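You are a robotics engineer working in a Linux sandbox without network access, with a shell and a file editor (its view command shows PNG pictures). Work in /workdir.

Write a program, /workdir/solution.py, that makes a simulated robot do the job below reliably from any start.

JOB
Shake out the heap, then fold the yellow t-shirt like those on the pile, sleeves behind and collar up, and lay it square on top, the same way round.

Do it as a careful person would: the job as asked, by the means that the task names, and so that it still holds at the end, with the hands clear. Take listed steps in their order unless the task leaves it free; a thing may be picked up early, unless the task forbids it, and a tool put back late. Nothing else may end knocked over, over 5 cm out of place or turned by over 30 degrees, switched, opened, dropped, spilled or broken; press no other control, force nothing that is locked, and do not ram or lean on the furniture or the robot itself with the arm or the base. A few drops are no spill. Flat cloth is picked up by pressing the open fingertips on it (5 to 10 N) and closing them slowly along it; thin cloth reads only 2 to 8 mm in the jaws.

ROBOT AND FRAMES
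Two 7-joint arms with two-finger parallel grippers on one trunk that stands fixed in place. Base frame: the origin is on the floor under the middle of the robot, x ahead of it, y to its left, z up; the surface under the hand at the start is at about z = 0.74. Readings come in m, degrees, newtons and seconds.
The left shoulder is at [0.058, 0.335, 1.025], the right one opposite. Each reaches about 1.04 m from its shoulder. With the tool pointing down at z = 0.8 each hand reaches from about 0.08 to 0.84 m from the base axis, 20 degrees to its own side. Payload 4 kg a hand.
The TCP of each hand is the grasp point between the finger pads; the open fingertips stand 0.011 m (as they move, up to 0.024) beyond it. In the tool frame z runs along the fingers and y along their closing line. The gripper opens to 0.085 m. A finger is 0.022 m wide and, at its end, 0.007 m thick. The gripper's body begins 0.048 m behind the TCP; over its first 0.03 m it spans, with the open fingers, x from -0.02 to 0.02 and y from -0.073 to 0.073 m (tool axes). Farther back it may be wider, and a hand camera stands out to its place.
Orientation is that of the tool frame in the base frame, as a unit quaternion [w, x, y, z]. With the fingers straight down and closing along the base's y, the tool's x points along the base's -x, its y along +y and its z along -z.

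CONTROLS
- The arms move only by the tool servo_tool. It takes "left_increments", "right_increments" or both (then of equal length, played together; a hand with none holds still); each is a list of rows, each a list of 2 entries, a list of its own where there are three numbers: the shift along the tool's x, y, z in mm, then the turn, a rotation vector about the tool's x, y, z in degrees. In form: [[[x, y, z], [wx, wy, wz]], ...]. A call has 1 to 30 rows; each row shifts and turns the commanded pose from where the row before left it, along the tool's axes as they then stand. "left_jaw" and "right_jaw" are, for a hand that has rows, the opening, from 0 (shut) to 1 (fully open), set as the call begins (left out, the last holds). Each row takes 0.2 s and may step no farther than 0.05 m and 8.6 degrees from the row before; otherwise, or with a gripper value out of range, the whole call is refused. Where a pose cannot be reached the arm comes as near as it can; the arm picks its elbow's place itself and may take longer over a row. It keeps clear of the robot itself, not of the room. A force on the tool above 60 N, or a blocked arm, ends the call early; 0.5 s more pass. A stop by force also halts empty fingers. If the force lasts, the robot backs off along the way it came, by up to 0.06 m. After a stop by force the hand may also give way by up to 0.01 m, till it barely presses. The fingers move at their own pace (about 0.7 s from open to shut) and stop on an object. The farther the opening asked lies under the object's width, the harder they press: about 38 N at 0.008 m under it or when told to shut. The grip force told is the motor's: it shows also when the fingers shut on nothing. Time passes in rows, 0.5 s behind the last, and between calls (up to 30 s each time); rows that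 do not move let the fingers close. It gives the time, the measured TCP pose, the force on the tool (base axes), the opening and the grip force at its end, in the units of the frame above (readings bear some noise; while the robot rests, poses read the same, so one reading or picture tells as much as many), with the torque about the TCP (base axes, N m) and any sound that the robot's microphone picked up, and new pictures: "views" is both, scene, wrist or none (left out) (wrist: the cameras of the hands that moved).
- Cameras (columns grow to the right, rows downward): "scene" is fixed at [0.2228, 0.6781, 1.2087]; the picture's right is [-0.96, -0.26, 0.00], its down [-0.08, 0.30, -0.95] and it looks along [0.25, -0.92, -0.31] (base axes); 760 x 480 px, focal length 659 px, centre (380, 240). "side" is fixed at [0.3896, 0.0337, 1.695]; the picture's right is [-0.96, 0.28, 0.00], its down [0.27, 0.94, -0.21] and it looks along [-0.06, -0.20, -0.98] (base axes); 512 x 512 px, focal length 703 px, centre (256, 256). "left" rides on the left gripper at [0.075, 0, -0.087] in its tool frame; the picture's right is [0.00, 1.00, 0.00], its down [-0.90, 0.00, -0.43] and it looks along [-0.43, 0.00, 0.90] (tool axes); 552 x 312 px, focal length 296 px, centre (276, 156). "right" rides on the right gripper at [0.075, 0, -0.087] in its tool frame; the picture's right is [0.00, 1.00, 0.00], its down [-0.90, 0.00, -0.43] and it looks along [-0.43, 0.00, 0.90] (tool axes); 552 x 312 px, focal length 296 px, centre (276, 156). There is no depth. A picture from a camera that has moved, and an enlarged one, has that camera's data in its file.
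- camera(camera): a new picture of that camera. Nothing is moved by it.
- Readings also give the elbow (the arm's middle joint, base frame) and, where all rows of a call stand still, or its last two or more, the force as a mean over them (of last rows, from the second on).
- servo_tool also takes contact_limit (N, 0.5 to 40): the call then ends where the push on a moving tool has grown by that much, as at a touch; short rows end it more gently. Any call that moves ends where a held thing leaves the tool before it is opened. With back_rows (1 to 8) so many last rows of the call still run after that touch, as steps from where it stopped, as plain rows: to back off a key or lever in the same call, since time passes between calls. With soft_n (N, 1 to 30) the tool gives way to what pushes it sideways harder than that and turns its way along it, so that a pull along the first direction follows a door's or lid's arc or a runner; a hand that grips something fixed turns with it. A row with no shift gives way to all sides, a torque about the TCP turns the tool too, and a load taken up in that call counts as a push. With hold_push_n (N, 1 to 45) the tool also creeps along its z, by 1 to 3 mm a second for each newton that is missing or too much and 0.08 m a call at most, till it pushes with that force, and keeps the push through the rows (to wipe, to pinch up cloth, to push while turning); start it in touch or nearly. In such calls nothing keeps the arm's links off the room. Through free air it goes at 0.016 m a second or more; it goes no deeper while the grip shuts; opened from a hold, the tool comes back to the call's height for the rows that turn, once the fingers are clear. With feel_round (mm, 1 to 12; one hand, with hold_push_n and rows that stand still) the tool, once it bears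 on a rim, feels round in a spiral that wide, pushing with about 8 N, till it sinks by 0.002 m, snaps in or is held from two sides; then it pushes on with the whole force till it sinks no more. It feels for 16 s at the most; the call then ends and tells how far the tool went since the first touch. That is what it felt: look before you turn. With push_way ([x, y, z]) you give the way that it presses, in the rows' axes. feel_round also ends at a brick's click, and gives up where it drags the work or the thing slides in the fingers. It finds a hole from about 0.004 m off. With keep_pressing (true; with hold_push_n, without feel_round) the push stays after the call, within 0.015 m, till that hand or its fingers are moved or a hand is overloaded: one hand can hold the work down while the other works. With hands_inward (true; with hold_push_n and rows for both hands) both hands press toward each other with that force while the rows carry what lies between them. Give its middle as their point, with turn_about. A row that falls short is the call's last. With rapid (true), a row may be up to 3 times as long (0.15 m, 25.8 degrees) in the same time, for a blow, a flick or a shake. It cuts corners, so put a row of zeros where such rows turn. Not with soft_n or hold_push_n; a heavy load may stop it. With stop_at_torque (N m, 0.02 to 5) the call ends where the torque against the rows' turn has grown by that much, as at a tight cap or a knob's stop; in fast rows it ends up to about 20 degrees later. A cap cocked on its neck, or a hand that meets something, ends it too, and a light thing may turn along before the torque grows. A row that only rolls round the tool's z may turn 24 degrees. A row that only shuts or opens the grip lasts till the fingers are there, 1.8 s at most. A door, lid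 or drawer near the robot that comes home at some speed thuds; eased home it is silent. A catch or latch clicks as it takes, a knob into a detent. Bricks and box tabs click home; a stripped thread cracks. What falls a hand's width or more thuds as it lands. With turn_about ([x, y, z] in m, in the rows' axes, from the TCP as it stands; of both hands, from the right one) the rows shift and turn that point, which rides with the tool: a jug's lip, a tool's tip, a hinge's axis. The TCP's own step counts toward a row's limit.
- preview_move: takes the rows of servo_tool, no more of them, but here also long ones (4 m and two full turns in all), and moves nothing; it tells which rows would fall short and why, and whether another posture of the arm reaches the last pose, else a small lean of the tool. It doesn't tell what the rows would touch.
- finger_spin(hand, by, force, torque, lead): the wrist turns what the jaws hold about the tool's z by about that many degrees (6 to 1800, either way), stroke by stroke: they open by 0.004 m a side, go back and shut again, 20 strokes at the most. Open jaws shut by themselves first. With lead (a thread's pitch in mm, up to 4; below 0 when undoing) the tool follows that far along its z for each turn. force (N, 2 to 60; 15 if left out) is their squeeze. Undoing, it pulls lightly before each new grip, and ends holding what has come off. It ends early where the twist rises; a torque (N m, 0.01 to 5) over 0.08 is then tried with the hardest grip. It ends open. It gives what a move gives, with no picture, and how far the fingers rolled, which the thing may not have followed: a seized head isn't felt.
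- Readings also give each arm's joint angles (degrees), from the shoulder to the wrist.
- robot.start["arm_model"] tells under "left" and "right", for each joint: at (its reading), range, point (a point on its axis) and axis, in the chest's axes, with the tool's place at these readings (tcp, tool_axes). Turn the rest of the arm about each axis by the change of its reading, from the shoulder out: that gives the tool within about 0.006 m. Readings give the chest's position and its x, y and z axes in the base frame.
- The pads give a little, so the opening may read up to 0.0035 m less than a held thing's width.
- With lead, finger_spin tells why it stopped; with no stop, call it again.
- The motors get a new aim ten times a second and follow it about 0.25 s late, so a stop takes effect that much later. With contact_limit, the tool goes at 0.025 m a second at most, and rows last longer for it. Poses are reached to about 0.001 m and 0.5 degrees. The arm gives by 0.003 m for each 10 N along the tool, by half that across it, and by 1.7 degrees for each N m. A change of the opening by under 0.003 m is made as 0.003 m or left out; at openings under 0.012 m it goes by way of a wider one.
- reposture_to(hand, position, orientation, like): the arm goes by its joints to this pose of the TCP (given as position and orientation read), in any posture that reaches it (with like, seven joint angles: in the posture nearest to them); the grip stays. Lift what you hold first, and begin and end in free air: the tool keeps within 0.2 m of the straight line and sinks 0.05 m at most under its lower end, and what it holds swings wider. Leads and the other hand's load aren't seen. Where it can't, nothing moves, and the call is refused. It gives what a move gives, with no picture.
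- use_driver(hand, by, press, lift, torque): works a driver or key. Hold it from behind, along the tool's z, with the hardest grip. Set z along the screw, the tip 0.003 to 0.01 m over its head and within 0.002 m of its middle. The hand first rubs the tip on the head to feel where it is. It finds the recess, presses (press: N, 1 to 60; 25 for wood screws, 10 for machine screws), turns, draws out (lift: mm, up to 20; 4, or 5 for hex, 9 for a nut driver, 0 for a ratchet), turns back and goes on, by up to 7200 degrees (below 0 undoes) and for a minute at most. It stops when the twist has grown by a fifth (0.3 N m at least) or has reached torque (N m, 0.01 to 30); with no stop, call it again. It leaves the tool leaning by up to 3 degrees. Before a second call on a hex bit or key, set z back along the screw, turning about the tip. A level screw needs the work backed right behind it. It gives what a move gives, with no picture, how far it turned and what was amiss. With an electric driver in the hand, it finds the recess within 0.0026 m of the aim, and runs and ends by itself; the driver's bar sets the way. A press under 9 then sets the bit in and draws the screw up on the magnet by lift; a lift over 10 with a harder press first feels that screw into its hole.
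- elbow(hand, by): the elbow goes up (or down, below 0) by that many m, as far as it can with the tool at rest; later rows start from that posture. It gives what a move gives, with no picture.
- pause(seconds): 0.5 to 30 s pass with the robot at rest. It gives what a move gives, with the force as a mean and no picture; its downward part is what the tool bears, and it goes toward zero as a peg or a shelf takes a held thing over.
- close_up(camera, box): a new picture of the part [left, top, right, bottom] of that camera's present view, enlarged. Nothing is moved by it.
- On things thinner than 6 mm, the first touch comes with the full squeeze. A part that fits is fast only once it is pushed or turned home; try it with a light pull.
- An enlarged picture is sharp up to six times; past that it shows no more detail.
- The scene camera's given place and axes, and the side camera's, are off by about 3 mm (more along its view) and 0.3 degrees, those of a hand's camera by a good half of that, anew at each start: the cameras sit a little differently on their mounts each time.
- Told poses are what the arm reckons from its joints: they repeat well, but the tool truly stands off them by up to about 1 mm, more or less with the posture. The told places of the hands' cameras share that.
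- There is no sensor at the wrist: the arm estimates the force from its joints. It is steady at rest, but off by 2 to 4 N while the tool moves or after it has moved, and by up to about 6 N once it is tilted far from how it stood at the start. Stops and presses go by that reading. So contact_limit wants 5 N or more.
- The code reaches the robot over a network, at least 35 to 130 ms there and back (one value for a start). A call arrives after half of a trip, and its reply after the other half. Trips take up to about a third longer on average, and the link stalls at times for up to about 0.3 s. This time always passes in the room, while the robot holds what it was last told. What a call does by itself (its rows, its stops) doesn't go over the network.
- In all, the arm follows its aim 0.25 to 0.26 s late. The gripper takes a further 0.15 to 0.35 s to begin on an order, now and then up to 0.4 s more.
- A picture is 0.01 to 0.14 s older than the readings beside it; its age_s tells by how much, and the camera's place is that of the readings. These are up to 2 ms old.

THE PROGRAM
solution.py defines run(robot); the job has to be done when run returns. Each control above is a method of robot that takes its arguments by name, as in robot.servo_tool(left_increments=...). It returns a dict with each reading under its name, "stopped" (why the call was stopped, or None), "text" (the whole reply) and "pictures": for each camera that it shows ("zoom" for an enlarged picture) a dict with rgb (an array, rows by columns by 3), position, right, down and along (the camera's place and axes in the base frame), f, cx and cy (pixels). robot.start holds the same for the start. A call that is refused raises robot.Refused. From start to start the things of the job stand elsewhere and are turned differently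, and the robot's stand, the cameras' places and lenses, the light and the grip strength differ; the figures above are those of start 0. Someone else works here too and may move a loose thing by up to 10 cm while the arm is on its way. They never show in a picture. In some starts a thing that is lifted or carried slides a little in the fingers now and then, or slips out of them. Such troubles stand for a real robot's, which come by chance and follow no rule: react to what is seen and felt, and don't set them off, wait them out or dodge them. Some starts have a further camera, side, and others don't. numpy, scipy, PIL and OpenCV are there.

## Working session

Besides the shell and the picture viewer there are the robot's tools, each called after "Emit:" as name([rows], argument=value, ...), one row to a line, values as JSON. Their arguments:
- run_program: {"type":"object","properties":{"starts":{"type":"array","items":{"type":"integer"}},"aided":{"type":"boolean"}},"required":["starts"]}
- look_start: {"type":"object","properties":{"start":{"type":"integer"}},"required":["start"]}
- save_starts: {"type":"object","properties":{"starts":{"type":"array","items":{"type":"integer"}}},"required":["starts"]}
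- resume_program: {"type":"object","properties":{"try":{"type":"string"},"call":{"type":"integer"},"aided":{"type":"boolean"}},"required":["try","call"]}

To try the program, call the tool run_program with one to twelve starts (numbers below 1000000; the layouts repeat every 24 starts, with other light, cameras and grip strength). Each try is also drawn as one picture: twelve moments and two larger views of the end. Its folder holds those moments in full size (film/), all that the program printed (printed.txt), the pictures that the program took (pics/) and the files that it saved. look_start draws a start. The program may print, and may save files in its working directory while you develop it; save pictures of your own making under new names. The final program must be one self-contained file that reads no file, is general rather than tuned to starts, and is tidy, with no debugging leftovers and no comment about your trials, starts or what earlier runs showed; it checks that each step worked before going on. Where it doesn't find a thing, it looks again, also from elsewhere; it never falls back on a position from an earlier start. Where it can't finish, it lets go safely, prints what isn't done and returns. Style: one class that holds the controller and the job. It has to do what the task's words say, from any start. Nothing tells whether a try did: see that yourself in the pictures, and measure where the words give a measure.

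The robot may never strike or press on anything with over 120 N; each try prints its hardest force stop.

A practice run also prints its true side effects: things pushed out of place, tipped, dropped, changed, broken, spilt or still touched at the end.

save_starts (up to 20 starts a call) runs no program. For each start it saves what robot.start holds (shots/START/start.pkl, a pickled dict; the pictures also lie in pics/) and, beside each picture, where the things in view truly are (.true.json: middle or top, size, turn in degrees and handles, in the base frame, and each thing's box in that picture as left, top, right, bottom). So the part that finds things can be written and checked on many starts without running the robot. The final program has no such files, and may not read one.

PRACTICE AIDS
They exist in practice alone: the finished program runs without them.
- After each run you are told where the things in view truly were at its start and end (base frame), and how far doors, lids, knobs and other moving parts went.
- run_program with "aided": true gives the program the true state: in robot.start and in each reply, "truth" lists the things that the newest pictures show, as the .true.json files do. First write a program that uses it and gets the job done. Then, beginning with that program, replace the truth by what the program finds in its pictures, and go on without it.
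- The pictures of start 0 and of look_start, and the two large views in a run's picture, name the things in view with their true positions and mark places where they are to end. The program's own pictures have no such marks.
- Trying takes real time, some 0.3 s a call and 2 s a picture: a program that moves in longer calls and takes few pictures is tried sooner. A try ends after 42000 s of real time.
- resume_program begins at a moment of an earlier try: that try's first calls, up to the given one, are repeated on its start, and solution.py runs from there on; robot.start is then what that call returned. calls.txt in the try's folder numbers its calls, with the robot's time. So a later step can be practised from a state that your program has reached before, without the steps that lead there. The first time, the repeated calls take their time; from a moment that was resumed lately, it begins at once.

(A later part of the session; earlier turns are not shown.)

View /workdir/v/m.png

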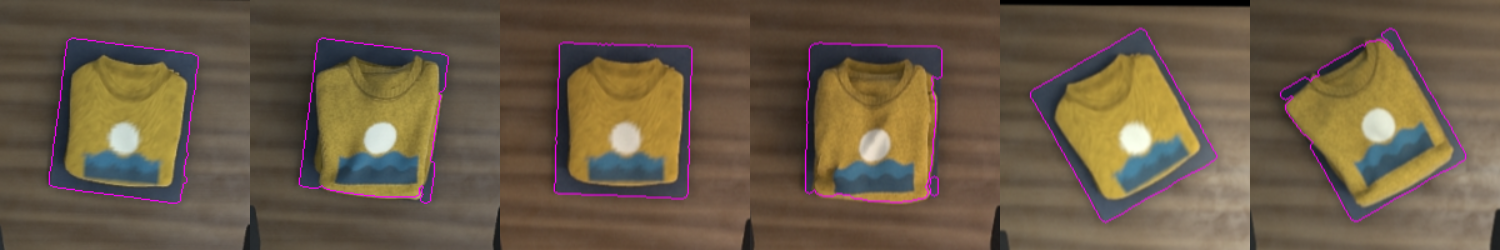

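```bash
cd /workdir && ls && wc -l src/*.py && cat mk.sh && cat src/a_head.py
```

```text
__pycache__
base.py
exp1.py
exp2.py
exp3.py
exp4.py
g1.py
gen.py
kin.py
m.py
mk.sh
mk_run.sh
mm.py
mock.py
mont.py
off.py
ortho.py
pics
runs
shots
solution.py
src
src_v1
src_v2
st.py
start0
t1.py
t2.py
t3.py
t4.py
t5.py
t6.py
t7.py
t8.py
t9.py
v
  158 src/a_head.py
  239 src/b_motion.py
  210 src/c_vision.py
  279 src/d_job.py
   13 src/x_exp.py
   13 src/y_gen.py
    8 src/y_run.py
   57 src/z_dev.py
  977 total
cd /workdir; cat src/a_head.py src/b_motion.py src/c_vision.py src/d_job.py src/z_dev.py ${1:-src/y_run.py} > solution.py; python3 -m py_compile solution.py; date
"""Shake out a heaped t-shirt, fold it like the ones on the pile and lay it on top."""
import itertools

import cv2
import numpy as np
from scipy import ndimage, optimize
from scipy.spatial.transform import Rotation

LEFT, RIGHT = HANDS = ("left", "right")
OTHER = {LEFT: RIGHT, RIGHT: LEFT}
SIDE = {LEFT: 1.0, RIGHT: -1.0}
SHOULDER = {hand: np.array([0.058, 0.335 * SIDE[hand], 1.025]) for hand in HANDS}
UPPER_ARM, FOREARM, HAND_LENGTH = 0.421, 0.314, 0.334
ELBOW_UP = [0, 3, -8, 57, 0, 100, -8]
FINGERS_DOWN = Rotation.from_quat([0, 1, 0, 0])
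HAND_BALLS = np.array([     # x, y, z in the tool's axes and radius of balls that enclose the hand and its camera
    [0, 0, 0.005, 0.018], [0, 0.03, -0.03, 0.025], [0, -0.03, -0.03, 0.025], [0, 0.038, -0.07, 0.028], [0, -0.038, -0.07, 0.028],
    [0, 0, -0.11, 0.045], [0, 0, -0.16, 0.05], [0, 0, -0.21, 0.055], [0, 0, -0.26, 0.055], [0, 0, -0.31, 0.06],
    [0.075, 0.028, -0.1, 0.03], [0.075, -0.028, -0.1, 0.03]])

TABLE_Z = 0.74
TIP = 0.024                 # shut fingertips beyond the TCP
OPEN = 0.085
CELL = 0.002                # cell size of the maps seen from above
MAP = np.stack(np.meshgrid(np.arange(1.06, 0.12, -CELL), np.arange(1.0, -0.9, -CELL), indexing="ij"), -1)

SHIRT_WIDTH, SHIRT_LENGTH, SLEEVE_SPAN = 0.285, 0.385, 0.445


class Setback(Exception):
    """A step did not come off; the shirt has to be looked at anew."""


class GiveUp(Exception):
    """The job cannot be finished."""


def unit(v):
    v = np.asarray(v, float)
    return v / (np.linalg.norm(v) + 1e-12)


def across(v):
    """The plane vector v turned a quarter turn to the left."""
    return np.array([-v[1], v[0]])


def distance(a, b):
    return float(np.linalg.norm(np.asarray(a) - b))


def heading(v):
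    return float(np.degrees(np.arctan2(v[1], v[0])))


def bearing(points):
    """How far the line between the two hands' points is turned from lying crosswise before the robot."""
    return heading(-across(points[LEFT] - points[RIGHT])) if len(points) == 2 else 0.0


def direction(degrees):
    return np.array([np.cos(np.radians(degrees)), np.sin(np.radians(degrees))])


def above(xy, height):
    """The place so high over a point of the table."""
    return np.array([xy[0], xy[1], TABLE_Z + height])


def disc(radius):
    size = 2 * int(round(radius / CELL)) + 1
    return cv2.getStructuringElement(cv2.MORPH_ELLIPSE, (size, size))


def morph(mask, operation, radius):
    return cv2.morphologyEx(mask.astype(np.uint8), operation, disc(radius)) > 0


def blobs(mask, least_area):
    """The connected parts of a map mask, largest first."""
    count, labels, stats, _ = cv2.connectedComponentsWithStats(mask.astype(np.uint8))
    order = sorted(range(1, count), key=lambda i: -stats[i, cv2.CC_STAT_AREA])
    return [labels == i for i in order if stats[i, cv2.CC_STAT_AREA] * CELL ** 2 >= least_area]


def area(mask):
    return float(mask.sum()) * CELL ** 2


def cell_of(xy):
    """Row and column of plane points in the maps."""
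    return (MAP[0, 0] - np.asarray(xy)) / CELL


def outline(mask):
    contours, _ = cv2.findContours(mask.astype(np.uint8), cv2.RETR_EXTERNAL, cv2.CHAIN_APPROX_NONE)
    cells = max(contours, key=len)[:, 0]
    return MAP[cells[:, 1], cells[:, 0]]


def sample(values, places):
    """A map's values at plane points."""
    return ndimage.map_coordinates(values, np.moveaxis(cell_of(places), -1, 0), order=1, mode="nearest")


def tip(mask, way, depth=0.035):
    """The middle of the part of a mask that reaches farthest along a direction."""
    end = mask & (MAP @ way > (MAP[mask] @ way).max() - depth)
    return MAP[max(blobs(end, 0), key=lambda part: (MAP[part] @ way).max())].mean(0)


class Rectangle:
    """A shirt's place on the table; up points to its collar."""
    def __init__(self, middle, up, length, width):
        self.middle, self.up, self.length, self.width = middle, up, length, width
    def local(self, points):
        return (points - self.middle) @ self.up, (points - self.middle) @ across(self.up)
    def point(self, along, aside):
        return self.middle + self.up * along + across(self.up) * aside
    def corners(self):
        return np.array([self.point(a * self.length / 2, b * self.width / 2) for a, b in ((1, 1), (1, -1), (-1, -1), (-1, 1))])
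    def covers(self, points, margin):
        along, aside = self.local(points)
        return (abs(along) < self.length / 2 + margin) & (abs(aside) < self.width / 2 + margin)
    def __repr__(self):
        return f"R({self.middle.round(3)} {heading(self.up):.1f} L{self.length:.3f} W{self.width:.3f})"


def fit_rectangle(mask, up):
    """The rectangle that the outline of a folded shirt follows; up is roughly the way to its collar."""
    points, middle = outline(mask), MAP[mask].mean(0)
    for _ in range(4):
        along, aside = (points - middle) @ up, (points - middle) @ across(up)
        flanks = [(abs(along) < 0.32 * np.ptp(along)) & (aside * sign > 0) for sign in (1, -1)]
        ends = [(abs(aside) < 0.065) & (along * sign > 0.35 * np.ptp(along)) for sign in (1, -1)]
        slants = [np.polyfit(along[side], aside[side], 1)[0] for side in flanks]
        if np.ptp(along) < 0.3:
            slants.append(-np.polyfit(aside[ends[1]], along[ends[1]], 1)[0])
        left, right = np.percentile(aside[flanks[0]], 95), np.percentile(aside[flanks[1]], 5)
        top, bottom = along[ends[0]].max(), along[ends[1]].min()
        middle = middle + up * (top + bottom) / 2 + across(up) * (left + right) / 2
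        up = unit(up + across(up) * np.mean(slants))
    return Rectangle(middle, up, top - bottom, left - right)


class Folder:
    """The controller of the two arms and the job that they do."""

    def __init__(self, robot):
        self.robot = robot
        self.reading = robot.start
        self.aim = {}
        self.yaw = {hand: 180.0 * SIDE[hand] for hand in HANDS}
        self.holding = set()
        self.twist = {}
        self.chance = np.random.default_rng(0)
        self.take_measured_poses(HANDS)
```

```bash
cd /workdir && cat src/b_motion.py
```

```text
    # ------------------------------------------------------------------ moving the arms

    def take_measured_poses(self, hands):
        for hand in hands:
            w, x, y, z = self.reading[hand + "_orientation"]
            self.aim[hand] = (np.array(self.reading[hand + "_position"]), Rotation.from_quat([x, y, z, w]))

    def tips(self, hand):
        """Where the shut fingertips are aimed."""
        position, rotation = self.aim[hand]
        return position + rotation.apply([0, 0, TIP])

    @staticmethod
    def lean(hand, place):
        """The least outward lean (degrees) with which the fingertips comfortably reach a place."""
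        offset = np.asarray(place) - SHOULDER[hand]
        leans = np.radians(np.arange(-30.0, 85.0, 0.2))
        out = np.hypot(*offset[:2]) - HAND_LENGTH * np.sin(leans)
        up = offset[2] + HAND_LENGTH * np.cos(leans)
        span = np.hypot(out, up)
        bend = np.arccos(np.clip((span ** 2 + FOREARM ** 2 - UPPER_ARM ** 2) / (2 * span * FOREARM), -1, 1))
        wrist = np.arctan2(up, out) - bend + np.pi / 2 - leans
        strain = np.maximum(span - 0.715, 0) + np.maximum(0.27 - span, 0) + 0.1 * np.maximum(wrist - np.radians(106), 0)
        return float(np.round(np.degrees(leans[np.argmin(strain + 1e-4 * abs(leans))]), 3))

    def attitude(self, hand, place, yaw, tilt=(0, 0)):
        """Fingers down, turned by yaw; their tips lean by the plane vector tilt (degrees), more where reach needs it."""
        outward = unit((np.asarray(place) - SHOULDER[hand])[:2])
        needed = self.lean(hand, place)
        tilt = np.asarray(tilt, float)
        if needed:
            tilt = tilt + outward * np.sign(needed) * max(abs(needed) - max(np.sign(needed) * tilt @ outward, 0), 0)
        leaning = Rotation.from_rotvec([tilt[1], -tilt[0], 0], degrees=True)
        return leaning * Rotation.from_euler("z", yaw, degrees=True) * FINGERS_DOWN

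    @staticmethod
    def clearance(poses):
        """The gap between the two arms with their hands at these TCP poses."""
        balls = []
        for hand, (position, rotation) in poses.items():
            wrist = position + rotation.apply([0, 0, TIP - HAND_LENGTH])
            line, span = unit(wrist - SHOULDER[hand]), distance(wrist, SHOULDER[hand])
            ahead = min((UPPER_ARM ** 2 - FOREARM ** 2 + span ** 2) / (2 * span), UPPER_ARM)
            elbow = SHOULDER[hand] + line * ahead + unit([0, 0, 1] - line * line[2]) * np.sqrt(UPPER_ARM ** 2 - ahead ** 2)
            middles = np.r_[position + rotation.apply(HAND_BALLS[:, :3]), np.linspace(wrist, elbow, 6), np.linspace(elbow, SHOULDER[hand], 6)]
            balls.append((middles, np.r_[HAND_BALLS[:, 3], np.full(12, 0.06)]))
        (first, first_radii), (second, second_radii) = balls
        return float((np.linalg.norm(first[:, None] - second, axis=-1) - first_radii[:, None] - second_radii).min())

    def send(self, poses, jaws=None, **options):
        """Play one TCP pose a row for each hand. Returns whether all rows were run."""
        count = len(next(iter(poses.values())))
        for first in range(0, count, 30):
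            arguments = dict(options)
            for hand, sequence in poses.items():
                rows = []
                for position, rotation in sequence[first:first + 30]:
                    last_position, last_rotation = self.aim[hand]
                    back = last_rotation.inv()
                    rows.append([(1000 * back.apply(position - last_position)).tolist(),
                                 (back * rotation).as_rotvec(degrees=True).tolist()])
                    self.aim[hand] = (position, rotation)
                arguments[hand + "_increments"] = rows
                if jaws and hand in jaws:
                    arguments[hand + "_jaw"] = float(jaws[hand] / OPEN)
            self.reading = self.robot.servo_tool(**arguments)
            astray = max(distance(self.reading[hand + "_position"], self.aim[hand][0]) for hand in poses)
            fell_short = any("out of reach" in key for key in self.reading)
            if self.reading["stopped"] or fell_short or astray > 0.02 or "hold_push_n" in options:
                self.take_measured_poses(poses)
            if self.reading["stopped"] or astray > 0.02:
                return False
        return True

    def stand(self, hands, rows, jaws=None, **options):
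        return self.send({hand: [self.aim[hand]] * rows for hand in hands}, jaws, **options)

    def travel(self, routes, step=0.04, jaws=None, **options):
        """Move the fingertips together through their stations, each (place, yaw or None[, tilt])."""
        rapid = step > 0.045
        most_turn, most_shift = (np.radians(16.0), 0.145) if rapid else (np.radians(8.5), 0.049)
        poses, yaws = {hand: [self.aim[hand]] for hand in routes}, dict(self.yaw)
        for stations in zip(*routes.values()):
            legs = {}
            for hand, (place, yaw, *tilt) in zip(routes, stations):
                position, rotation = poses[hand][-1]
                start = position + rotation.apply([0, 0, TIP])
                yaw = yaws[hand] if yaw is None else yaw
                deviation = (rotation * self.attitude(hand, start, yaws[hand]).inv()).as_rotvec()
                legs[hand] = (start, np.asarray(place, float), yaws[hand], yaw, np.array(tilt[0] if tilt else (0, 0)), deviation)
                yaws[hand] = yaw
            count = max(1, *(int(np.ceil(distance(leg[0], leg[1]) / step - 1e-6)) for leg in legs.values()))
            while True:
                rows = {hand: [self.pose_on_leg(hand, leg, (i + 1) / count) for i in range(count)] for hand, leg in legs.items()}
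                pairs = [pair for hand in routes for pair in zip(poses[hand][-1:] + rows[hand], rows[hand])]
                if all((a[1].inv() * b[1]).magnitude() <= most_turn and distance(a[0], b[0]) <= most_shift for a, b in pairs):
                    break
                count += 1
                if count > 90:
                    raise Setback("a hand cannot be led that way")
            for hand in routes:
                poses[hand] += rows[hand]
        least = min(self.clearance(self.aim) - 0.002, 0.0)
        if any(self.clearance({**self.aim, **dict(zip(poses, row))}) < least for row in zip(*poses.values())):
            raise Setback("the arms would meet")
        self.yaw = yaws
        if rapid:
            options["rapid"] = True
        return self.send({hand: sequence[1:] for hand, sequence in poses.items()}, jaws, **options)

    def pose_on_leg(self, hand, leg, share):
        start, end, first_yaw, last_yaw, tilt, deviation = leg
        place = start + (end - start) * share
        rotation = self.attitude(hand, place, first_yaw + (last_yaw - first_yaw) * share, tilt * share)
        rotation = Rotation.from_rotvec(deviation * (1 - share)) * rotation
        return place - rotation.apply([0, 0, TIP]), rotation

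    def reposture(self, hand, place, tilt):
        """Bring the arm into its elbow-up posture, with the wrist in the middle of its range."""
        self.yaw[hand] = 180.0 * SIDE[hand]
        rotation = self.attitude(hand, place, self.yaw[hand], tilt)
        x, y, z, w = rotation.as_quat()
        self.reading = self.robot.reposture_to(hand=hand, position=(place - rotation.apply([0, 0, TIP])).tolist(),
                                               orientation=[w, x, y, z], like=ELBOW_UP)
        self.take_measured_poses([hand])

    @staticmethod
    def park_pose(hand, y):
        """Where a hand waits while the other works about this far to the side."""
        return np.array([0.36, SIDE[hand] * np.clip(0.5 + SIDE[hand] * y, 0.33, 0.75), 1.06]), 160.0 * SIDE[hand]

    # ------------------------------------------------------------------ handling cloth

    def width(self, hand):
        return self.reading[hand + "_width"]

    def check_hold(self):
        if any(self.width(hand) < 0.0005 for hand in self.holding):
            raise Setback("the cloth is not in the fingers")

    def stations(self, points, height, twist, tilts=None):
        """A station for each hand over its point. A pair turns with the line between its points and splays when close."""
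        result = {}
        for hand, point in points.items():
            yaw, tilt = bearing(points) + twist[hand], np.array((tilts or {}).get(hand, (0, 0)), float)
            if len(points) == 2:
                inward, free = points[OTHER[hand]] - point, direction(yaw)
                splay = np.clip((0.23 - np.linalg.norm(inward)) * 160, 0, 16) * (unit(inward) @ free)
                tilt += free * np.sign(splay) * max(abs(splay) - max(np.sign(splay) * tilt @ free, 0), 0)
            result[hand] = (above(point, height[hand] if isinstance(height, dict) else height), yaw, tilt)
        return result

    def lead(self, course, step=0.04, **options):
        """Move the hands through a course of (points, height[, tilts])."""
        stations = [self.stations(points, height, self.twist, *tilts) for points, height, *tilts in course]
        arrived = self.travel({hand: [each[hand] for each in stations] for hand in stations[0]}, step, **options)
        self.check_hold()
        if not arrived:
            raise Setback("a move was cut short")

    @staticmethod
    def level_stance(hand, point, closing):
        """A closing direction near the given one, and a tilt, that reach a point with both fingertips level."""
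        offset = above(point, 0) - SHOULDER[hand]
        stances = []
        for change, lean in itertools.product(range(-90, 91, 10), range(-60, 61, 3)):
            free = direction(heading(closing) + change + 90)
            fingers = np.r_[free * np.sin(np.radians(lean)), -np.cos(np.radians(lean))]
            if 0.27 < np.linalg.norm(offset - HAND_LENGTH * fingers) < 0.713:
                stances.append((abs(change) + abs(lean) + lean ** 2 / 60, heading(closing) + change, free * lean))
        if not stances:
            raise Setback("the cloth is out of reach")
        return min(stances, key=lambda stance: stance[0])[1:]

    def plan_grips(self, points, closing, goals=None):
        """Twists and tilts for a pinch that leave the wrists room to go on to the goals, and the arms room beside each other."""
        goals = goals or points
        choices, tilts = {}, {}
        for hand, point in points.items():
            line, tilts[hand] = self.level_stance(hand, point, closing)

            def strain(twist):
                return max(abs(twist + bearing(at) - 178 * SIDE[hand] - heading(at[hand] - SHOULDER[hand][:2])) for at in (points, goals))

            twists = sorted((line - 90 - bearing(points) + 180 * k for k in range(-4, 5)), key=strain)
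            choices[hand] = twists[:2 if strain(twists[1]) < 140 else 1]
        if len(points) == 1:
            return {hand: twists[0] for hand, twists in choices.items()}, tilts

        def gap(twist):
            gaps = []
            for at, height, tilt in ((points, 0.0, tilts), (points, 0.15, tilts), (goals, 0.05, None)):
                turns = {hand: (place, self.attitude(hand, place, *rest)) for hand, (place, *rest) in self.stations(at, height, twist, tilt).items()}
                gaps.append(self.clearance({hand: (place - turn.apply([0, 0, TIP]), turn) for hand, (place, turn) in turns.items()}))
            return min(*gaps, 0.05)

        twist = max((dict(zip(choices, pair)) for pair in itertools.product(*choices.values())), key=gap)
        if gap(twist) < 0.006:
            raise Setback("the arms would meet")
        return twist, tilts

    def pinch(self, points, closing, opening, goals=None, height=0.004, push=7.0):
        """Press each hand's open fingertips on the cloth at its point and shut them along a plane vector."""
        self.twist, tilts = self.plan_grips(points, closing, goals)
        routes = {hand: [station] for hand, station in self.stations(points, height + 0.14, self.twist, tilts).items()}
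        for hand in set(HANDS) - set(points):
            routes[hand] = [self.park_pose(hand, points[OTHER[hand]][1])]
        if not self.travel(routes, 0.1, dict.fromkeys(points, opening)):
            raise Setback("a hand does not get to the cloth")
        self.lead([(points, height + rise, tilts) for rise in (0.03, 0.01, 0.0)])
        self.stand(points, 3, hold_push_n=push)
        self.stand(points, 2, dict.fromkeys(points, 0.0), hold_push_n=push)
        self.holding = set(points)
        self.check_hold()

    def let_go(self, stroke=(0, 0), opening=0.018):
        """Open the fingers, stroke the pinched bit flat along a plane vector and rise."""
        hands = sorted(self.holding)
        self.holding = set()
        if hands:
            self.stand(hands, 2, dict.fromkeys(hands, opening))
            shifts = [np.r_[stroke, 0] * share for share in (1 / 3, 2 / 3, 1) if np.any(stroke)]
            shifts += [np.r_[stroke, rise] for rise in (0.02, 0.055, 0.09)]
            self.send({hand: [(self.aim[hand][0] + shift, self.aim[hand][1]) for shift in shifts] for hand in hands})

    def shake(self, depth=0.11, times=2):
        strokes = {hand: [(self.aim[hand][0] - [0, 0, depth], self.aim[hand][1]), self.aim[hand]] * times
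                   for hand in sorted(self.holding)}
        self.send(strokes, rapid=True)
        self.check_hold()

    def stretch(self, most, slack=0.012):
        """Draw the two hands apart until the cloth between them is taut. Returns the span to hold it with."""
        left, right = self.tips(LEFT), self.tips(RIGHT)
        way = unit(left - right) * max(most - distance(left, right), 0.004) / 2
        taut = not self.travel({LEFT: [(left + way, None)], RIGHT: [(right - way, None)]}, 0.005, contact_limit=5.0)
        self.check_hold()
        return distance(self.tips(LEFT), self.tips(RIGHT)) - slack * taut
```

```bash
cd /workdir && cat src/c_vision.py
```

```text
    # ------------------------------------------------------------------ seeing

    @staticmethod
    def from_above(picture, z):
        """A hand camera's picture as a map of the plane at height z, and where that map is valid."""
        offset = np.dstack([MAP, np.full(MAP.shape[:2], z)]) - picture["position"]
        depth = np.maximum(offset @ picture["along"], 1e-3)
        u, v = offset @ picture["right"] / depth, offset @ picture["down"] / depth
        column, row = picture["cx"] + picture["f"] * u - 0.5, picture["cy"] + picture["f"] * v - 0.5
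        rows, columns = picture["rgb"].shape[:2]
        seen = (column >= 0) & (column <= columns - 1) & (row >= 0) & (row <= rows - 1)
        seen &= ~((v > 0.135) & (abs(u) > 0.32) & (abs(u) < 0.48 + 1.45 * (v - 0.135)))
        pixels_per_cell = CELL * picture["f"] / (picture["position"][2] - z)
        smooth = cv2.GaussianBlur(picture["rgb"], (0, 0), 0.35 * pixels_per_cell)
        return cv2.remap(smooth, column.astype(np.float32), row.astype(np.float32), cv2.INTER_LINEAR), seen

    def classify(self, picture, z=TABLE_Z + 0.004):
        """Maps of the wood, the yellow cloth and the blue and white of the print."""
        image, seen = self.from_above(picture, z)
        log = np.log(cv2.GaussianBlur(image.astype(np.float32), (0, 0), 0.6) + 2)
        warm, yellowness, light = log[..., 0] - log[..., 1], log[..., 1] - log[..., 2], log[..., 1]
        cloth = seen & (yellowness > 0.6) & (light > np.log(30))
        if area(cloth) < 0.002:
            raise Setback("no cloth in view")
        around = seen & morph(cloth, cv2.MORPH_DILATE, 0.08) & ~morph(cloth, cv2.MORPH_DILATE, 0.02) & (yellowness > 0.08)
        wood_warm, wood_yellowness, wood_light = (np.median(channel[around]) for channel in (warm, yellowness, light))
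        warm, yellowness, light = warm - wood_warm, yellowness - wood_yellowness, light - wood_light
        maps = {
            "yellow": (yellowness > 0.55 * np.median(yellowness[cloth])) & (light > -1.3),
            "blue": (warm < -0.3) & (yellowness < 0),
            "white": (light > 0.42) & (warm < -0.04) & (yellowness < 0.2),
            "wood": (abs(warm) < 0.085) & (yellowness > -0.12) & (yellowness < 0.25),
        }
        return {"seen": seen, "image": image, "light": light, **{name: mask & seen for name, mask in maps.items()}}

    def picture_from(self, hand, station):
        """A picture by one hand's camera, with the other hand out of the way."""
        other = OTHER[hand]
        self.travel({hand: [station], other: [self.park_pose(other, station[0][1])]}, 0.11, dict.fromkeys(HANDS, OPEN))
        self.stand([hand], 1, views="wrist")
        return self.reading["pictures"][hand]

    def enlarge(self, hand, picture, points, z):
        """A close-up of the part of a picture in which these points of the plane at height z lie."""
        offset = np.c_[points, np.full(len(points), z)] - picture["position"]
        pixels = picture["f"] * np.c_[offset @ picture["right"], offset @ picture["down"]] / (offset @ picture["along"])[:, None]
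        pixels += [picture["cx"], picture["cy"]]
        full = np.array(picture["rgb"].shape[1::-1])
        size = full * np.clip(((np.ptp(pixels, axis=0) + 16) / full).max(), 0.3, 1)
        corner = np.clip((pixels.min(0) + pixels.max(0) - size) / 2, 0, full - size)
        box = [int(value) for value in (*corner, *(corner + size))]
        return self.robot.close_up(camera=hand, box=box)["pictures"]["zoom"]

    def survey(self):
        """Find the table, the pile and the free room beside it."""
        for hand in HANDS:
            self.reposture(hand, np.array([0.434, 0.28 * SIDE[hand], 1.31]), (35, 0))
        self.stand(HANDS, 1, dict.fromkeys(HANDS, OPEN), views="wrist")
        pictures = self.reading["pictures"]
        self.find_table([self.classify(pictures[hand]) for hand in HANDS])
        self.measure_pile(pictures[RIGHT])

    def find_table(self, views):
        x, y = MAP[..., 0], MAP[..., 1]
        seen = views[0]["seen"] | views[1]["seen"]
        yellow = views[0]["yellow"] | views[1]["yellow"]
        top = views[0]["wood"] | views[1]["wood"] | yellow
        known = seen & (top | ~morph(yellow, cv2.MORPH_DILATE, 0.06))
        row, column = np.median(np.argwhere(morph(yellow, cv2.MORPH_OPEN, 0.01)), axis=0).astype(int)

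        def extent(window, axis, middle):
            share = (top & window).sum(axis) / np.maximum((known & window).sum(axis), 1)
            gaps = np.flatnonzero(ndimage.median_filter(share, 5) < 0.5)
            return gaps[gaps < middle].max(initial=0), gaps[gaps > middle].min(initial=len(share) - 1)

        self.far, self.near = x[extent(abs(y - y[row, column]) < 0.4, 1, row), 0]
        self.left_end, self.right_end = y[0, extent((x > self.near + 0.02) & (x < self.near + 0.28), 0, column)]
        self.on_table = (x > self.near) & (x < self.far) & (y > self.right_end) & (y < self.left_end)

    def find_sun(self, picture, z):
        """The round white spot of the print on the pile, as a point of the plane at height z."""
        view = self.classify(picture, z)
        board = ~view["wood"] & ~view["yellow"] & ~view["white"] & view["seen"] & (view["light"] < 0.1)
        best, best_score = None, 0.15
        for spot in blobs(morph(view["white"] & self.on_table, cv2.MORPH_OPEN, 0.008), 0.0008):
            middle = MAP[spot].mean(0)
            around = np.linalg.norm(MAP - middle, axis=-1)
            radius = np.sqrt(area(spot) / np.pi)
            roundness = spot[around < radius].mean()
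            cloth = (view["yellow"] | view["blue"])[(around > radius + 0.008) & (around < 0.06)].mean()
            score = roundness ** 4 * cloth ** 2 * min(4 * board[(around > 0.1) & (around < 0.14)].mean(), 1)
            if score > best_score:
                best, best_score = middle, score
        if best is None:
            raise Setback("the pile is not in view")
        return best, view

    @staticmethod
    def over_pile(point):
        """From here the right hand's camera looks straight down on a point."""
        return np.array([point[0] - 0.04, point[1], 1.15]), -180.0, (22, 0)

    def measure_pile(self, overview):
        """Look straight down on the pile for its place, turn, size and height."""
        z = TABLE_Z + 0.05
        rough, _ = self.find_sun(overview, z)
        picture = self.picture_from(RIGHT, self.over_pile(rough))
        sun, _ = self.find_sun(picture, z)
        slopes = [(point - shot["position"][:2]) / (z - shot["position"][2]) for point, shot in ((rough, overview), (sun, picture))]
        parallax = slopes[0] - slopes[1]
        if np.linalg.norm(parallax) > 0.15:
            z += (sun - rough) @ parallax / (parallax @ parallax)
        sun, view = self.find_sun(picture, z)
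        around = np.linalg.norm(MAP - sun, axis=-1)
        up = unit(sun - MAP[morph(view["blue"], cv2.MORPH_OPEN, 0.008) & (around < 0.07)].mean(0))
        view = self.classify(picture, z - 0.012)
        print_parts = (view["blue"] & (abs((MAP - sun) @ across(up)) < 0.07) & (around < 0.1) & (view["light"] > -0.3)) | (around < 0.04)
        shirt = ndimage.binary_fill_holes(morph(view["yellow"] | print_parts, cv2.MORPH_CLOSE, 0.004))
        body = blobs(morph(shirt & (around < 0.19), cv2.MORPH_OPEN, 0.02), 0.01)[0]
        self.pile, self.pile_top = fit_rectangle(shirt & morph(body, cv2.MORPH_DILATE, 0.012), up), z

    def work_middle(self):
        """The sideways middle of the room in which the shirt is spread."""
        low, high = self.pile.corners()[:, 1].max() + 0.275, self.left_end - 0.26
        return float(np.clip(0.0, low, high)) if low < high else (low + high) / 2

    def look(self, y=None):
        """See the shirt from above, first in the whole table and then enlarged."""
        y = self.work_middle() if y is None else y
        hand = LEFT if y > 0 else RIGHT
        y = np.clip(y, SHOULDER[hand][1] - 0.22, SHOULDER[hand][1] + 0.22)
        picture = self.picture_from(hand, (np.array([max(self.near + 0.075, 0.32), y, 1.32]), 180.0 * SIDE[hand], (30, 0)))
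        whole = self.find_shirt(picture)
        return self.find_shirt(self.enlarge(hand, picture, outline(whole["shirt"]), TABLE_Z))

    def find_shirt(self, picture):
        view = self.classify(picture)
        camera = picture["position"]
        shift = (self.pile.middle - camera[:2]) * (self.pile_top - TABLE_Z) / (camera[2] - self.pile_top)
        pile = self.pile.covers(MAP, 0.022) | self.pile.covers(MAP - shift, 0.014)
        room = morph(self.on_table, cv2.MORPH_DILATE, 0.02) & ~pile
        yellow = morph(view["yellow"] & room, cv2.MORPH_OPEN, 0.002)
        inner = morph(self.on_table, cv2.MORPH_ERODE, 0.006) & ~morph(pile, cv2.MORPH_DILATE, 0.016)
        printed = morph((view["blue"] | view["white"]) & inner, cv2.MORPH_OPEN, 0.004) & morph(yellow, cv2.MORPH_CLOSE, 0.07)
        parts = blobs(ndimage.binary_fill_holes(morph(yellow | printed, cv2.MORPH_CLOSE, 0.004)), 0.008)
        if not parts:
            raise Setback("the shirt is not in view")
        return {**view, "shirt": parts[0], "blue": view["blue"] & parts[0], "white": view["white"] & parts[0]}

    def find_hem(self, view, laid=None):
        """The shirt as a rectangle from its hem up, if a straight stitched edge with two square corners shows."""
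        rim, cloth = outline(view["shirt"]), MAP[view["shirt"]]
        best, best_seam = None, 0.035
        for up in map(direction, np.arange(0, 360, 3)):
            along, aside = rim @ up, rim @ across(up)
            edge = along < along.min() + 0.016
            if np.ptp(aside[edge]) < 0.75 * SHIRT_WIDTH or edge.sum() * CELL < 0.55 * SHIRT_WIDTH:
                continue
            depth = cloth @ up - along.min()
            bands = [cloth[abs(depth - at) < CELL] @ across(up) for at in (0.035, 0.06, 0.085)]
            if not all(len(band) and abs(np.ptp(band) - SHIRT_WIDTH) < 0.04 for band in bands):
                continue
            left, right = np.median([band.max() for band in bands]), np.median([band.min() for band in bands])
            edge &= (aside < left - 0.03) & (aside > right + 0.03)
            up_fitted = unit(up - across(up) * np.polyfit(aside[edge], along[edge], 1)[0])
            seam = self.seam_depth(view, rim[edge], up_fitted) + (0.0 if laid is None else 0.08 * (up @ laid) ** 21)
            if seam > best_seam:
                start = up * np.median(along[edge]) + across(up) * (left + right) / 2
                length = ((rim - start) @ up_fitted).max()
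                best, best_seam = Rectangle(start + up_fitted * length / 2, up_fitted, length, left - right), seam
        return best

    @staticmethod
    def seam_depth(view, edge, inward):
        """How much darker than its surroundings a line of stitches along an edge is."""
        places = edge[:, None] + np.arange(0.004, 0.031, 0.001)[:, None] * inward
        profile = np.median(sample(view["light"], places), axis=0)
        return float((np.minimum(profile[:-8], profile[8:]) - profile[4:-4]).max())

    @staticmethod
    def find_corners(shirt):
        """The jutting corners of the outline, each as (point, outward direction, sharpness)."""
        rim = ndimage.gaussian_filter1d(outline(shirt), 1.0, axis=0, mode="wrap")
        before, after = (np.roll(rim, shift, axis=0) - rim for shift in (11, -11))
        outward = -(before + after) / 2
        height = np.linalg.norm(outward, axis=1)
        filled = sample(ndimage.uniform_filter(shirt.astype(float), 17), rim)
        sharpness = height * (filled < 0.45)
        peaks = (sharpness == ndimage.maximum_filter1d(sharpness, 21, mode="wrap")) & (sharpness > 0.008)
        return [(rim[i], unit(outward[i]), sharpness[i]) for i in np.flatnonzero(peaks)]

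    @staticmethod
    def follow(frame, before, after, kept):
        """Where a frame on the shirt has gone, judged by the part of its old outline that was left alone."""
        gap = (ndimage.distance_transform_edt(~after) - ndimage.distance_transform_edt(after) + 1) * CELL
        rim = outline(before)
        along, aside = frame.local(rim[kept(*frame.local(rim))])

        def moved(change):
            return Rectangle(frame.middle + change[:2], direction(heading(frame.up) + 300 * change[2]), frame.length, frame.width)

        def misfit(change):
            return np.r_[sample(gap, moved(change).point(along[:, None], aside[:, None])), change]

        fit = optimize.least_squares(misfit, np.zeros(3), loss="soft_l1", f_scale=0.002, x_scale=0.01, diff_step=None,
                                     jac=lambda change: np.array([misfit(change + step) - misfit(change - step) for step in 0.001 * np.eye(3)]).T / 0.002)
        if np.median(abs(fit.fun)) > 0.005:
            raise Setback("the shirt has lost its shape")
        return moved(fit.x)
```

```bash
cd /workdir && cat src/d_job.py
```

```text
    # ------------------------------------------------------------------ shaking out

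    @staticmethod
    def nearest_hand(*points):
        """The hand that reaches these points of the table most easily."""
        return min(HANDS, key=lambda hand: max(distance(point, SHOULDER[hand][:2]) for point in points))

    @staticmethod
    def pair(middle, turn, span):
        """Two points for the hands, their line turned so far from lying crosswise."""
        return {hand: middle + SIDE[hand] * span / 2 * direction(90 + turn) for hand in HANDS}

    def swing(self, points, middle, turn, heights):
        """A course that carries two points to another middle and turn without changing their span."""
        start, first, span = (points[LEFT] + points[RIGHT]) / 2, bearing(points), distance(*points.values())
        return [(self.pair(start + (middle - start) * share, first + (turn - first) * share, span), np.interp(share, (0, 1), heights))
                for share in np.linspace(0, 1, 2 + int(abs(turn - first) / 25))]

    def share_out(self, first, second, closing, goals):
        """Which hand takes which of two points, or None if the two arms cannot take them."""
        for points in sorted(({LEFT: first, RIGHT: second}, {LEFT: second, RIGHT: first}), key=lambda pair: abs(bearing(pair))):
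            try:
                self.plan_grips(points, closing, goals)
            except Setback:
                continue
            if abs(bearing(points)) < 110:
                return points
        return None

    def trail(self, point, way, side):
        """Lift the shirt by one point, shake it and lay it out in a line toward one side."""
        middle, x = self.work_middle(), self.near + 0.22
        start, end = np.array([x, middle - 0.2 * side]), np.array([x, middle + 0.22 * side])
        hand = self.nearest_hand(point, start, end)
        self.pinch({hand: point}, way, 0.035, {hand: end})
        self.lead([({hand: point}, 0.2), ({hand: (start + end) / 2}, 0.56)], 0.07)
        self.shake()
        self.lead([({hand: start}, 0.5), ({hand: end - [0, 0.04 * side]}, 0.08)], 0.06)
        self.lead([({hand: end}, 0.012)])
        self.let_go()

    def spread(self, first, second, closing, most, hang, start, end):
        """Lift the shirt by two points, draw it taut, shake it and lay it down from start to end."""
        way = unit(end - start)
        turn, shaking, high = heading(way * np.sign(way[0])), np.array([min(self.near + 0.28, 0.6), self.work_middle()]), hang + 0.13
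        points = self.share_out(first, second, closing, self.pair(end, turn, distance(first, second)))
        if points is None:
            return None
        self.pinch(points, closing, 0.03, self.pair(end, turn, distance(first, second)))
        self.lead(self.swing(points, shaking, turn, (0.17, high)), 0.07)
        span = self.stretch(max(most, distance(first, second)))
        self.note("span", span)
        self.lead([(self.pair(shaking, turn, span), high)])
        self.shake()
        self.lead([(self.pair(start, turn, span), hang + 0.03), (self.pair(end - 0.09 * way, turn, span), 0.07)], 0.06)
        self.lead([(self.pair(end - 0.03 * way, turn, span), 0.025), (self.pair(end, turn, span), 0.01)], 0.03)
        self.let_go()
        return self.pair(end, turn, span)

    def spread_by_hem(self, view, shirt):
        """Take the two corners of the hem and lay the shirt out in its place for folding."""
        corners = []
        for side in (1, -1):
            way = unit(side * across(shirt.up) - shirt.up)
            near_hem = view["shirt"] & (shirt.local(MAP)[0] < 0.05 - shirt.length / 2)
            corners.append(tip(near_hem, way, 0.006) + shirt.up * 0.008 - side * across(shirt.up) * 0.012)
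        self.show("hem", view, view["shirt"], corners, [shirt.corners()])
        place = self.flat_place
        return self.spread(*corners, corners[0] - corners[1], SHIRT_WIDTH - 0.035, SHIRT_LENGTH - 0.01,
                           place.point(place.length / 2 + self.V["drag"], 0), place.point(-place.length / 2, 0))

    def spread_by_corners(self, view, held):
        """Take the two corners that lie farthest apart, but not the two that were held last."""
        corners = [corner for corner in self.find_corners(view["shirt"]) if not self.pile.covers(corner[0], 0.035)]
        pairs = sorted(itertools.combinations(corners, 2), key=lambda pair: -distance(pair[0][0], pair[1][0]) - pair[0][2] - pair[1][2])
        self.show("corners", view, view["shirt"], [c[0] for c in corners], [[pairs[0][0][0], pairs[0][1][0]]])
        start, end = (np.array([self.near + x, self.work_middle()]) for x in ((0.06, 0.43) if self.V["mode"] == "Z" else (0.44, 0.08)))
        for pair in pairs[:6]:
            first, second = (point - 0.017 * way for point, way, _ in pair)
            if held and all(min(distance(point, other) for other in held.values()) < 0.06 for point in (first, second)):
                continue
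            ends = self.spread(first, second, across(first - second), SLEEVE_SPAN + 0.02, 0.3, start, end) if distance(first, second) > 0.14 else None
            if ends:
                return ends
        return None

    def toss(self, view):
        """Lift the shirt by one of its outermost corners and lay it out toward the other side."""
        middle = MAP[view["shirt"]].mean(0)
        corners = sorted(self.find_corners(view["shirt"]), key=lambda corner: -distance(corner[0], middle))[:3]
        point, way, _ = corners[self.chance.integers(len(corners))]
        self.trail(point - 0.017 * way, way, -1.0 if point[1] > middle[1] else 1.0)

    def lies_flat(self, view, shirt):
        """Whether the body and the shoulders are spread out to their full size."""
        along, aside = shirt.local(outline(view["shirt"]))
        below_top = shirt.length / 2 - along
        flanks = (along > 0.025 - shirt.length / 2) & (below_top > 0.2)
        neck = aside[below_top < 0.014]
        shoulders = [(side * aside[abs(below_top - 0.06) < 0.004]).max() for side in (1, -1)]
        self.sleeves = [(side * aside).max() for side in (1, -1)]
        self.note("flat?", shirt, abs(abs(aside[flanks]) - shirt.width / 2).max(), neck.min(), neck.max(), np.array(shoulders), np.array(self.sleeves))
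        return (abs(shirt.length - SHIRT_LENGTH) < 0.022 and abs(abs(aside[flanks]) - shirt.width / 2).max() < 0.02
                and abs(neck.min() + neck.max()) < 0.04 and np.ptp(neck) < 0.17 and min(shoulders) > 0.115)

    def shake_out(self):
        """Spread the shirt until it lies flat on its back."""
        held, laid = None, None
        for _ in range(self.V["rounds"]):
            view = self.look()
            shirt = self.find_hem(view, laid)
            self.show("look", view, view["shirt"], [], [shirt.corners()] if shirt else [])
            if shirt and shirt.up @ self.flat_place.up > 0.95 and self.lies_flat(view, shirt):
                if (area(view["blue"]) > 0.002) == (self.V["mode"] == "Z"):
                    return view, shirt
                shirt, held = None, None
                self.toss(view)
                continue
            laid = None
            try:
                if shirt and self.spread_by_hem(view, shirt):
                    held, laid = None, self.flat_place.up
                else:
                    held = self.spread_by_corners(view, held)
                    if not held:
                        self.toss(view)
            except Setback as setback:
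                self.note("setback", setback)
                self.put_down()
        raise GiveUp("the shirt could not be shaken out flat")

    def put_down(self):
        """Lay whatever is still in the fingers on the table and let go."""
        self.holding = {hand for hand in self.holding if self.width(hand) > 0.0005}
        if self.holding:
            places = {hand: self.tips(hand) for hand in self.holding}
            shift = np.array([self.near + 0.25, self.work_middle()]) - np.mean(list(places.values()), axis=0)[:2]
            routes = {hand: [(np.r_[place[:2], max(place[2], TABLE_Z + 0.3)], None), (above(place[:2] + shift, 0.3), None),
                             (above(place[:2] + shift, 0.02), None)] for hand, place in places.items()}
            for hand in set(HANDS) - self.holding:
                self.travel({hand: [(self.tips(hand) + [0, 0, 0.1], None), self.park_pose(hand, self.work_middle())]}, 0.1, {hand: OPEN})
            self.travel(routes)
            self.let_go()

    # ------------------------------------------------------------------ folding

    def grip_side_crease(self, view, shirt, side, goal):
        """Pinch the two ends of the line along which one side is to be folded. Returns the points and how far along they lie."""
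        crease = side * (self.pile.width / 2 + self.V["crease"])
        line = view["shirt"] & (abs(shirt.local(MAP)[1] - crease) < 0.004)
        along = shirt.local(MAP[line])[0]
        inset = 0.011 if self.V["side_closing"] == "across" else 0.017
        ends = along.max() - inset - 0.002, along.min() + inset
        closing = across(shirt.up) if self.V["side_closing"] == "across" else shirt.up
        along = dict(zip(HANDS if shirt.up[1] > 0 else HANDS[::-1], ends))
        points = {hand: shirt.point(along[hand], crease) for hand in HANDS}
        self.show("side", view, view["shirt"], points.values(), [Rectangle(shirt.middle, shirt.up, shirt.length, self.pile.width).corners()])
        self.pinch(points, closing, self.V["side_bite"], {hand: goal.point(along[hand], crease) for hand in HANDS})
        along = {hand: value + np.sign(value) * self.V["taut"] / 2 for hand, value in along.items()}
        return points, along, abs(crease)

    def fold_sides(self, view, shirt):
        """Lift the shirt along one side's crease and lay it down to and fro, so that both sleeves come to lie behind."""
        side, place = self.V["side"], self.strip_place
        points, along, crease = self.grip_side_crease(view, shirt, side, place)
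        flap = SLEEVE_SPAN / 2 - crease

        def line(aside, frame=place):
            return {hand: frame.point(along[hand], side * aside) for hand in HANDS}

        high = 2 * crease + flap + 0.05
        start = line(flap - crease + 0.03)
        self.lead([(line(crease - 0.1, shirt), 0.14)] + self.swing(line(crease - 0.14, shirt), (start[LEFT] + start[RIGHT]) / 2, bearing(start), (high - 0.05, high)))
        self.robot.camera(camera="scene")
        turn, over = 2 * crease + self.V["z_height"], self.V["z_over"]
        self.lead([(start, high - 0.03), (line(-crease - over), turn)], 0.025)
        self.robot.camera(camera="scene")
        self.tuck(line, crease, [(line(-crease + 0.04), turn - 0.012)], side * across(place.up))

    def tuck(self, line, crease, course, out):
        tilt = dict.fromkeys(HANDS, -out * self.V["side_tilt"])
        self.lead(course + [(line(crease - 0.035), 0.045, tilt), (line(crease - 0.004), 0.012, tilt)], 0.025)
        self.let_go(out * 0.012 * (self.V["side_tilt"] > 0))

    def turn_over(self, moves, bite, height=0.004, landing=0.012, taut=0.0):
        """Pinch the cloth and lay it over a crease; moves gives each hand's point and that point's mirror image."""
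        way = unit(sum(goal - point for point, goal in moves.values()))
        starts = {hand: point for hand, (point, _) in moves.items()}
        apart = unit(starts[LEFT] - starts[RIGHT]) * taut / 2
        ends = {hand: goal - way * bite / 2 + SIDE[hand] * apart for hand, (_, goal) in moves.items()}
        self.pinch(starts, way, bite, ends, height)
        radius = {hand: distance(starts[hand], ends[hand]) / 2 for hand in moves}
        course = [({hand: starts[hand] + (ends[hand] - starts[hand]) * (1 - np.cos(angle)) / 2 for hand in moves},
                   {hand: height + (landing - height) * angle / np.pi + self.V["rise"] * radius[hand] * np.sin(angle) for hand in moves})
                  for angle in np.linspace(0, np.pi, 7 + int(max(radius.values()) / 0.025))[1:]]
        self.lead(course[:len(course) // 2])
        self.robot.camera(camera="scene")
        self.lead(course[len(course) // 2:])
        self.let_go(way * self.V["stroke"], self.V["release"])

    def fold_side(self, view, shirt, side):
        """Fold the hem's corner and the sleeve of one side onto the back."""
        crease, bite = self.pile.width / 2 + self.V["crease"], self.V["side_bite"]
        along, aside = shirt.local(MAP[view["shirt"]])
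        moves = []
        for at, most in ((0.018 - shirt.length / 2, 1), (shirt.length / 2 - self.V["arm_at"], self.V["arm_out"])):
            out = min((side * aside[abs(along - at) < 0.005]).max() - bite / 2, most)
            moves.append((shirt.point(at, side * out), shirt.point(at, side * (2 * crease - out))))
        self.show("side", view, view["shirt"], [p for m in moves for p in m], [Rectangle(shirt.middle, shirt.up, shirt.length, 2 * crease).corners()])
        self.turn_over(dict(zip(HANDS, moves if shirt.up[1] < 0 else moves[::-1])), bite, taut=self.V["taut"])
        before, view = view, self.look()
        shirt = self.follow(shirt, before["shirt"], view["shirt"], lambda along, aside: side * aside < 0.06)
        self.note("side", shirt)
        return view, shirt

    def fold_in_half(self, view, strip):
        """Lay the shoulders over onto the hem and a little beyond."""
        crease, bite = strip.length / 2 - self.V["upper"], self.V["fold_bite"]
        along, aside = strip.local(MAP[view["shirt"]])
        moves = {}
        for hand in HANDS:
            out = -SIDE[hand] * (self.pile.width / 2 - self.V["fold_inset"])
            at = along[abs(aside - out) < 0.005].max() - bite / 2
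            moves[hand] = strip.point(at, out), strip.point(2 * crease - at, out)
        self.show("half", view, view["shirt"], [p for m in moves.values() for p in m], [strip.corners()])
        self.turn_over(moves, bite, 0.008, 0.02)
        view = self.look()
        return view, fit_rectangle(view["shirt"], -strip.up)

    def stack(self, view, strip):
        """Lift the strip across its middle, so that it hangs folded in half, and lay it on the pile, collar first."""
        pile, rise, hang = self.pile, self.pile_top - TABLE_Z, self.V["hang"]
        crease = max(strip.length / 2 - hang, self.V["half_bite"] / 2 - strip.length / 2)
        hang = strip.length / 2 - crease
        along, aside = strip.local(MAP[view["shirt"]])
        band = aside[abs(along - crease - 0.01) < 0.012]
        asides = {LEFT: band.max() - self.V["inset"], RIGHT: band.min() + self.V["inset"]}
        points = {hand: strip.point(crease, asides[hand]) for hand in HANDS}
        span = asides[LEFT] - asides[RIGHT] - (0.008 if self.V["half_closing"] != "along" else 0)
        self.show("carry", view, view["shirt"], points.values(), [strip.corners()])

        def on_pile(along):
            return self.pair(pile.point(along, 0), heading(pile.up), span)

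        half = pile.length / 2
        self.pinch(points, strip.up if self.V["half_closing"] == "along" else across(strip.up), self.V["half_bite"], on_pile(half), 0.008)
        end, high = -half + 0.012, hang + rise + 0.04
        first = end + hang + self.V["pile_drag"]
        self.lead(self.swing(points, pile.point(first, 0), heading(pile.up), (high, high)))
        self.robot.camera(camera="scene")
        tilt = dict.fromkeys(HANDS, pile.up * self.V["half_tilt"])
        self.lead([(on_pile(first), hang + rise + 0.005), (on_pile(end + 0.035), rise + 0.05, tilt), (on_pile(end), rise + 0.018, tilt)], 0.025)
        self.robot.camera(camera="scene")
        self.let_go(-pile.up * 0.015 * (self.V["half_tilt"] > 0), 0.024)

    def work(self):
        self.survey()
        self.note(self.near, self.far, self.right_end, self.left_end, self.pile, self.pile_top, self.work_middle())
        middle = np.array([self.near + 0.245, self.work_middle()])
        self.flat_place = Rectangle(middle, direction(self.V["flat_turn"]), SHIRT_LENGTH, SHIRT_WIDTH)
        self.strip_place = Rectangle(middle - [0.02, 0], direction(self.V["strip_turn"]), SHIRT_LENGTH, self.pile.width)
        view, shirt = self.shake_out()
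        self.keep("flat")
        if self.V["mode"] == "Z":
            self.fold_sides(view, shirt)
            view = self.look()
            strip = fit_rectangle(view["shirt"], self.strip_place.up)
        else:
            for side in (1, -1):
                view, shirt = self.fold_side(view, shirt, side)
            self.keep("strip")
            view, strip = self.fold_in_half(view, shirt)
        self.note(strip)
        self.keep("ready")
        self.stack(view, strip)
        picture = self.picture_from(RIGHT, self.over_pile(self.pile.middle))
        picture = self.enlarge(RIGHT, picture, Rectangle(self.pile.middle, self.pile.up, 0.26, 0.26).corners(), self.pile_top)
        self.final(picture)
```

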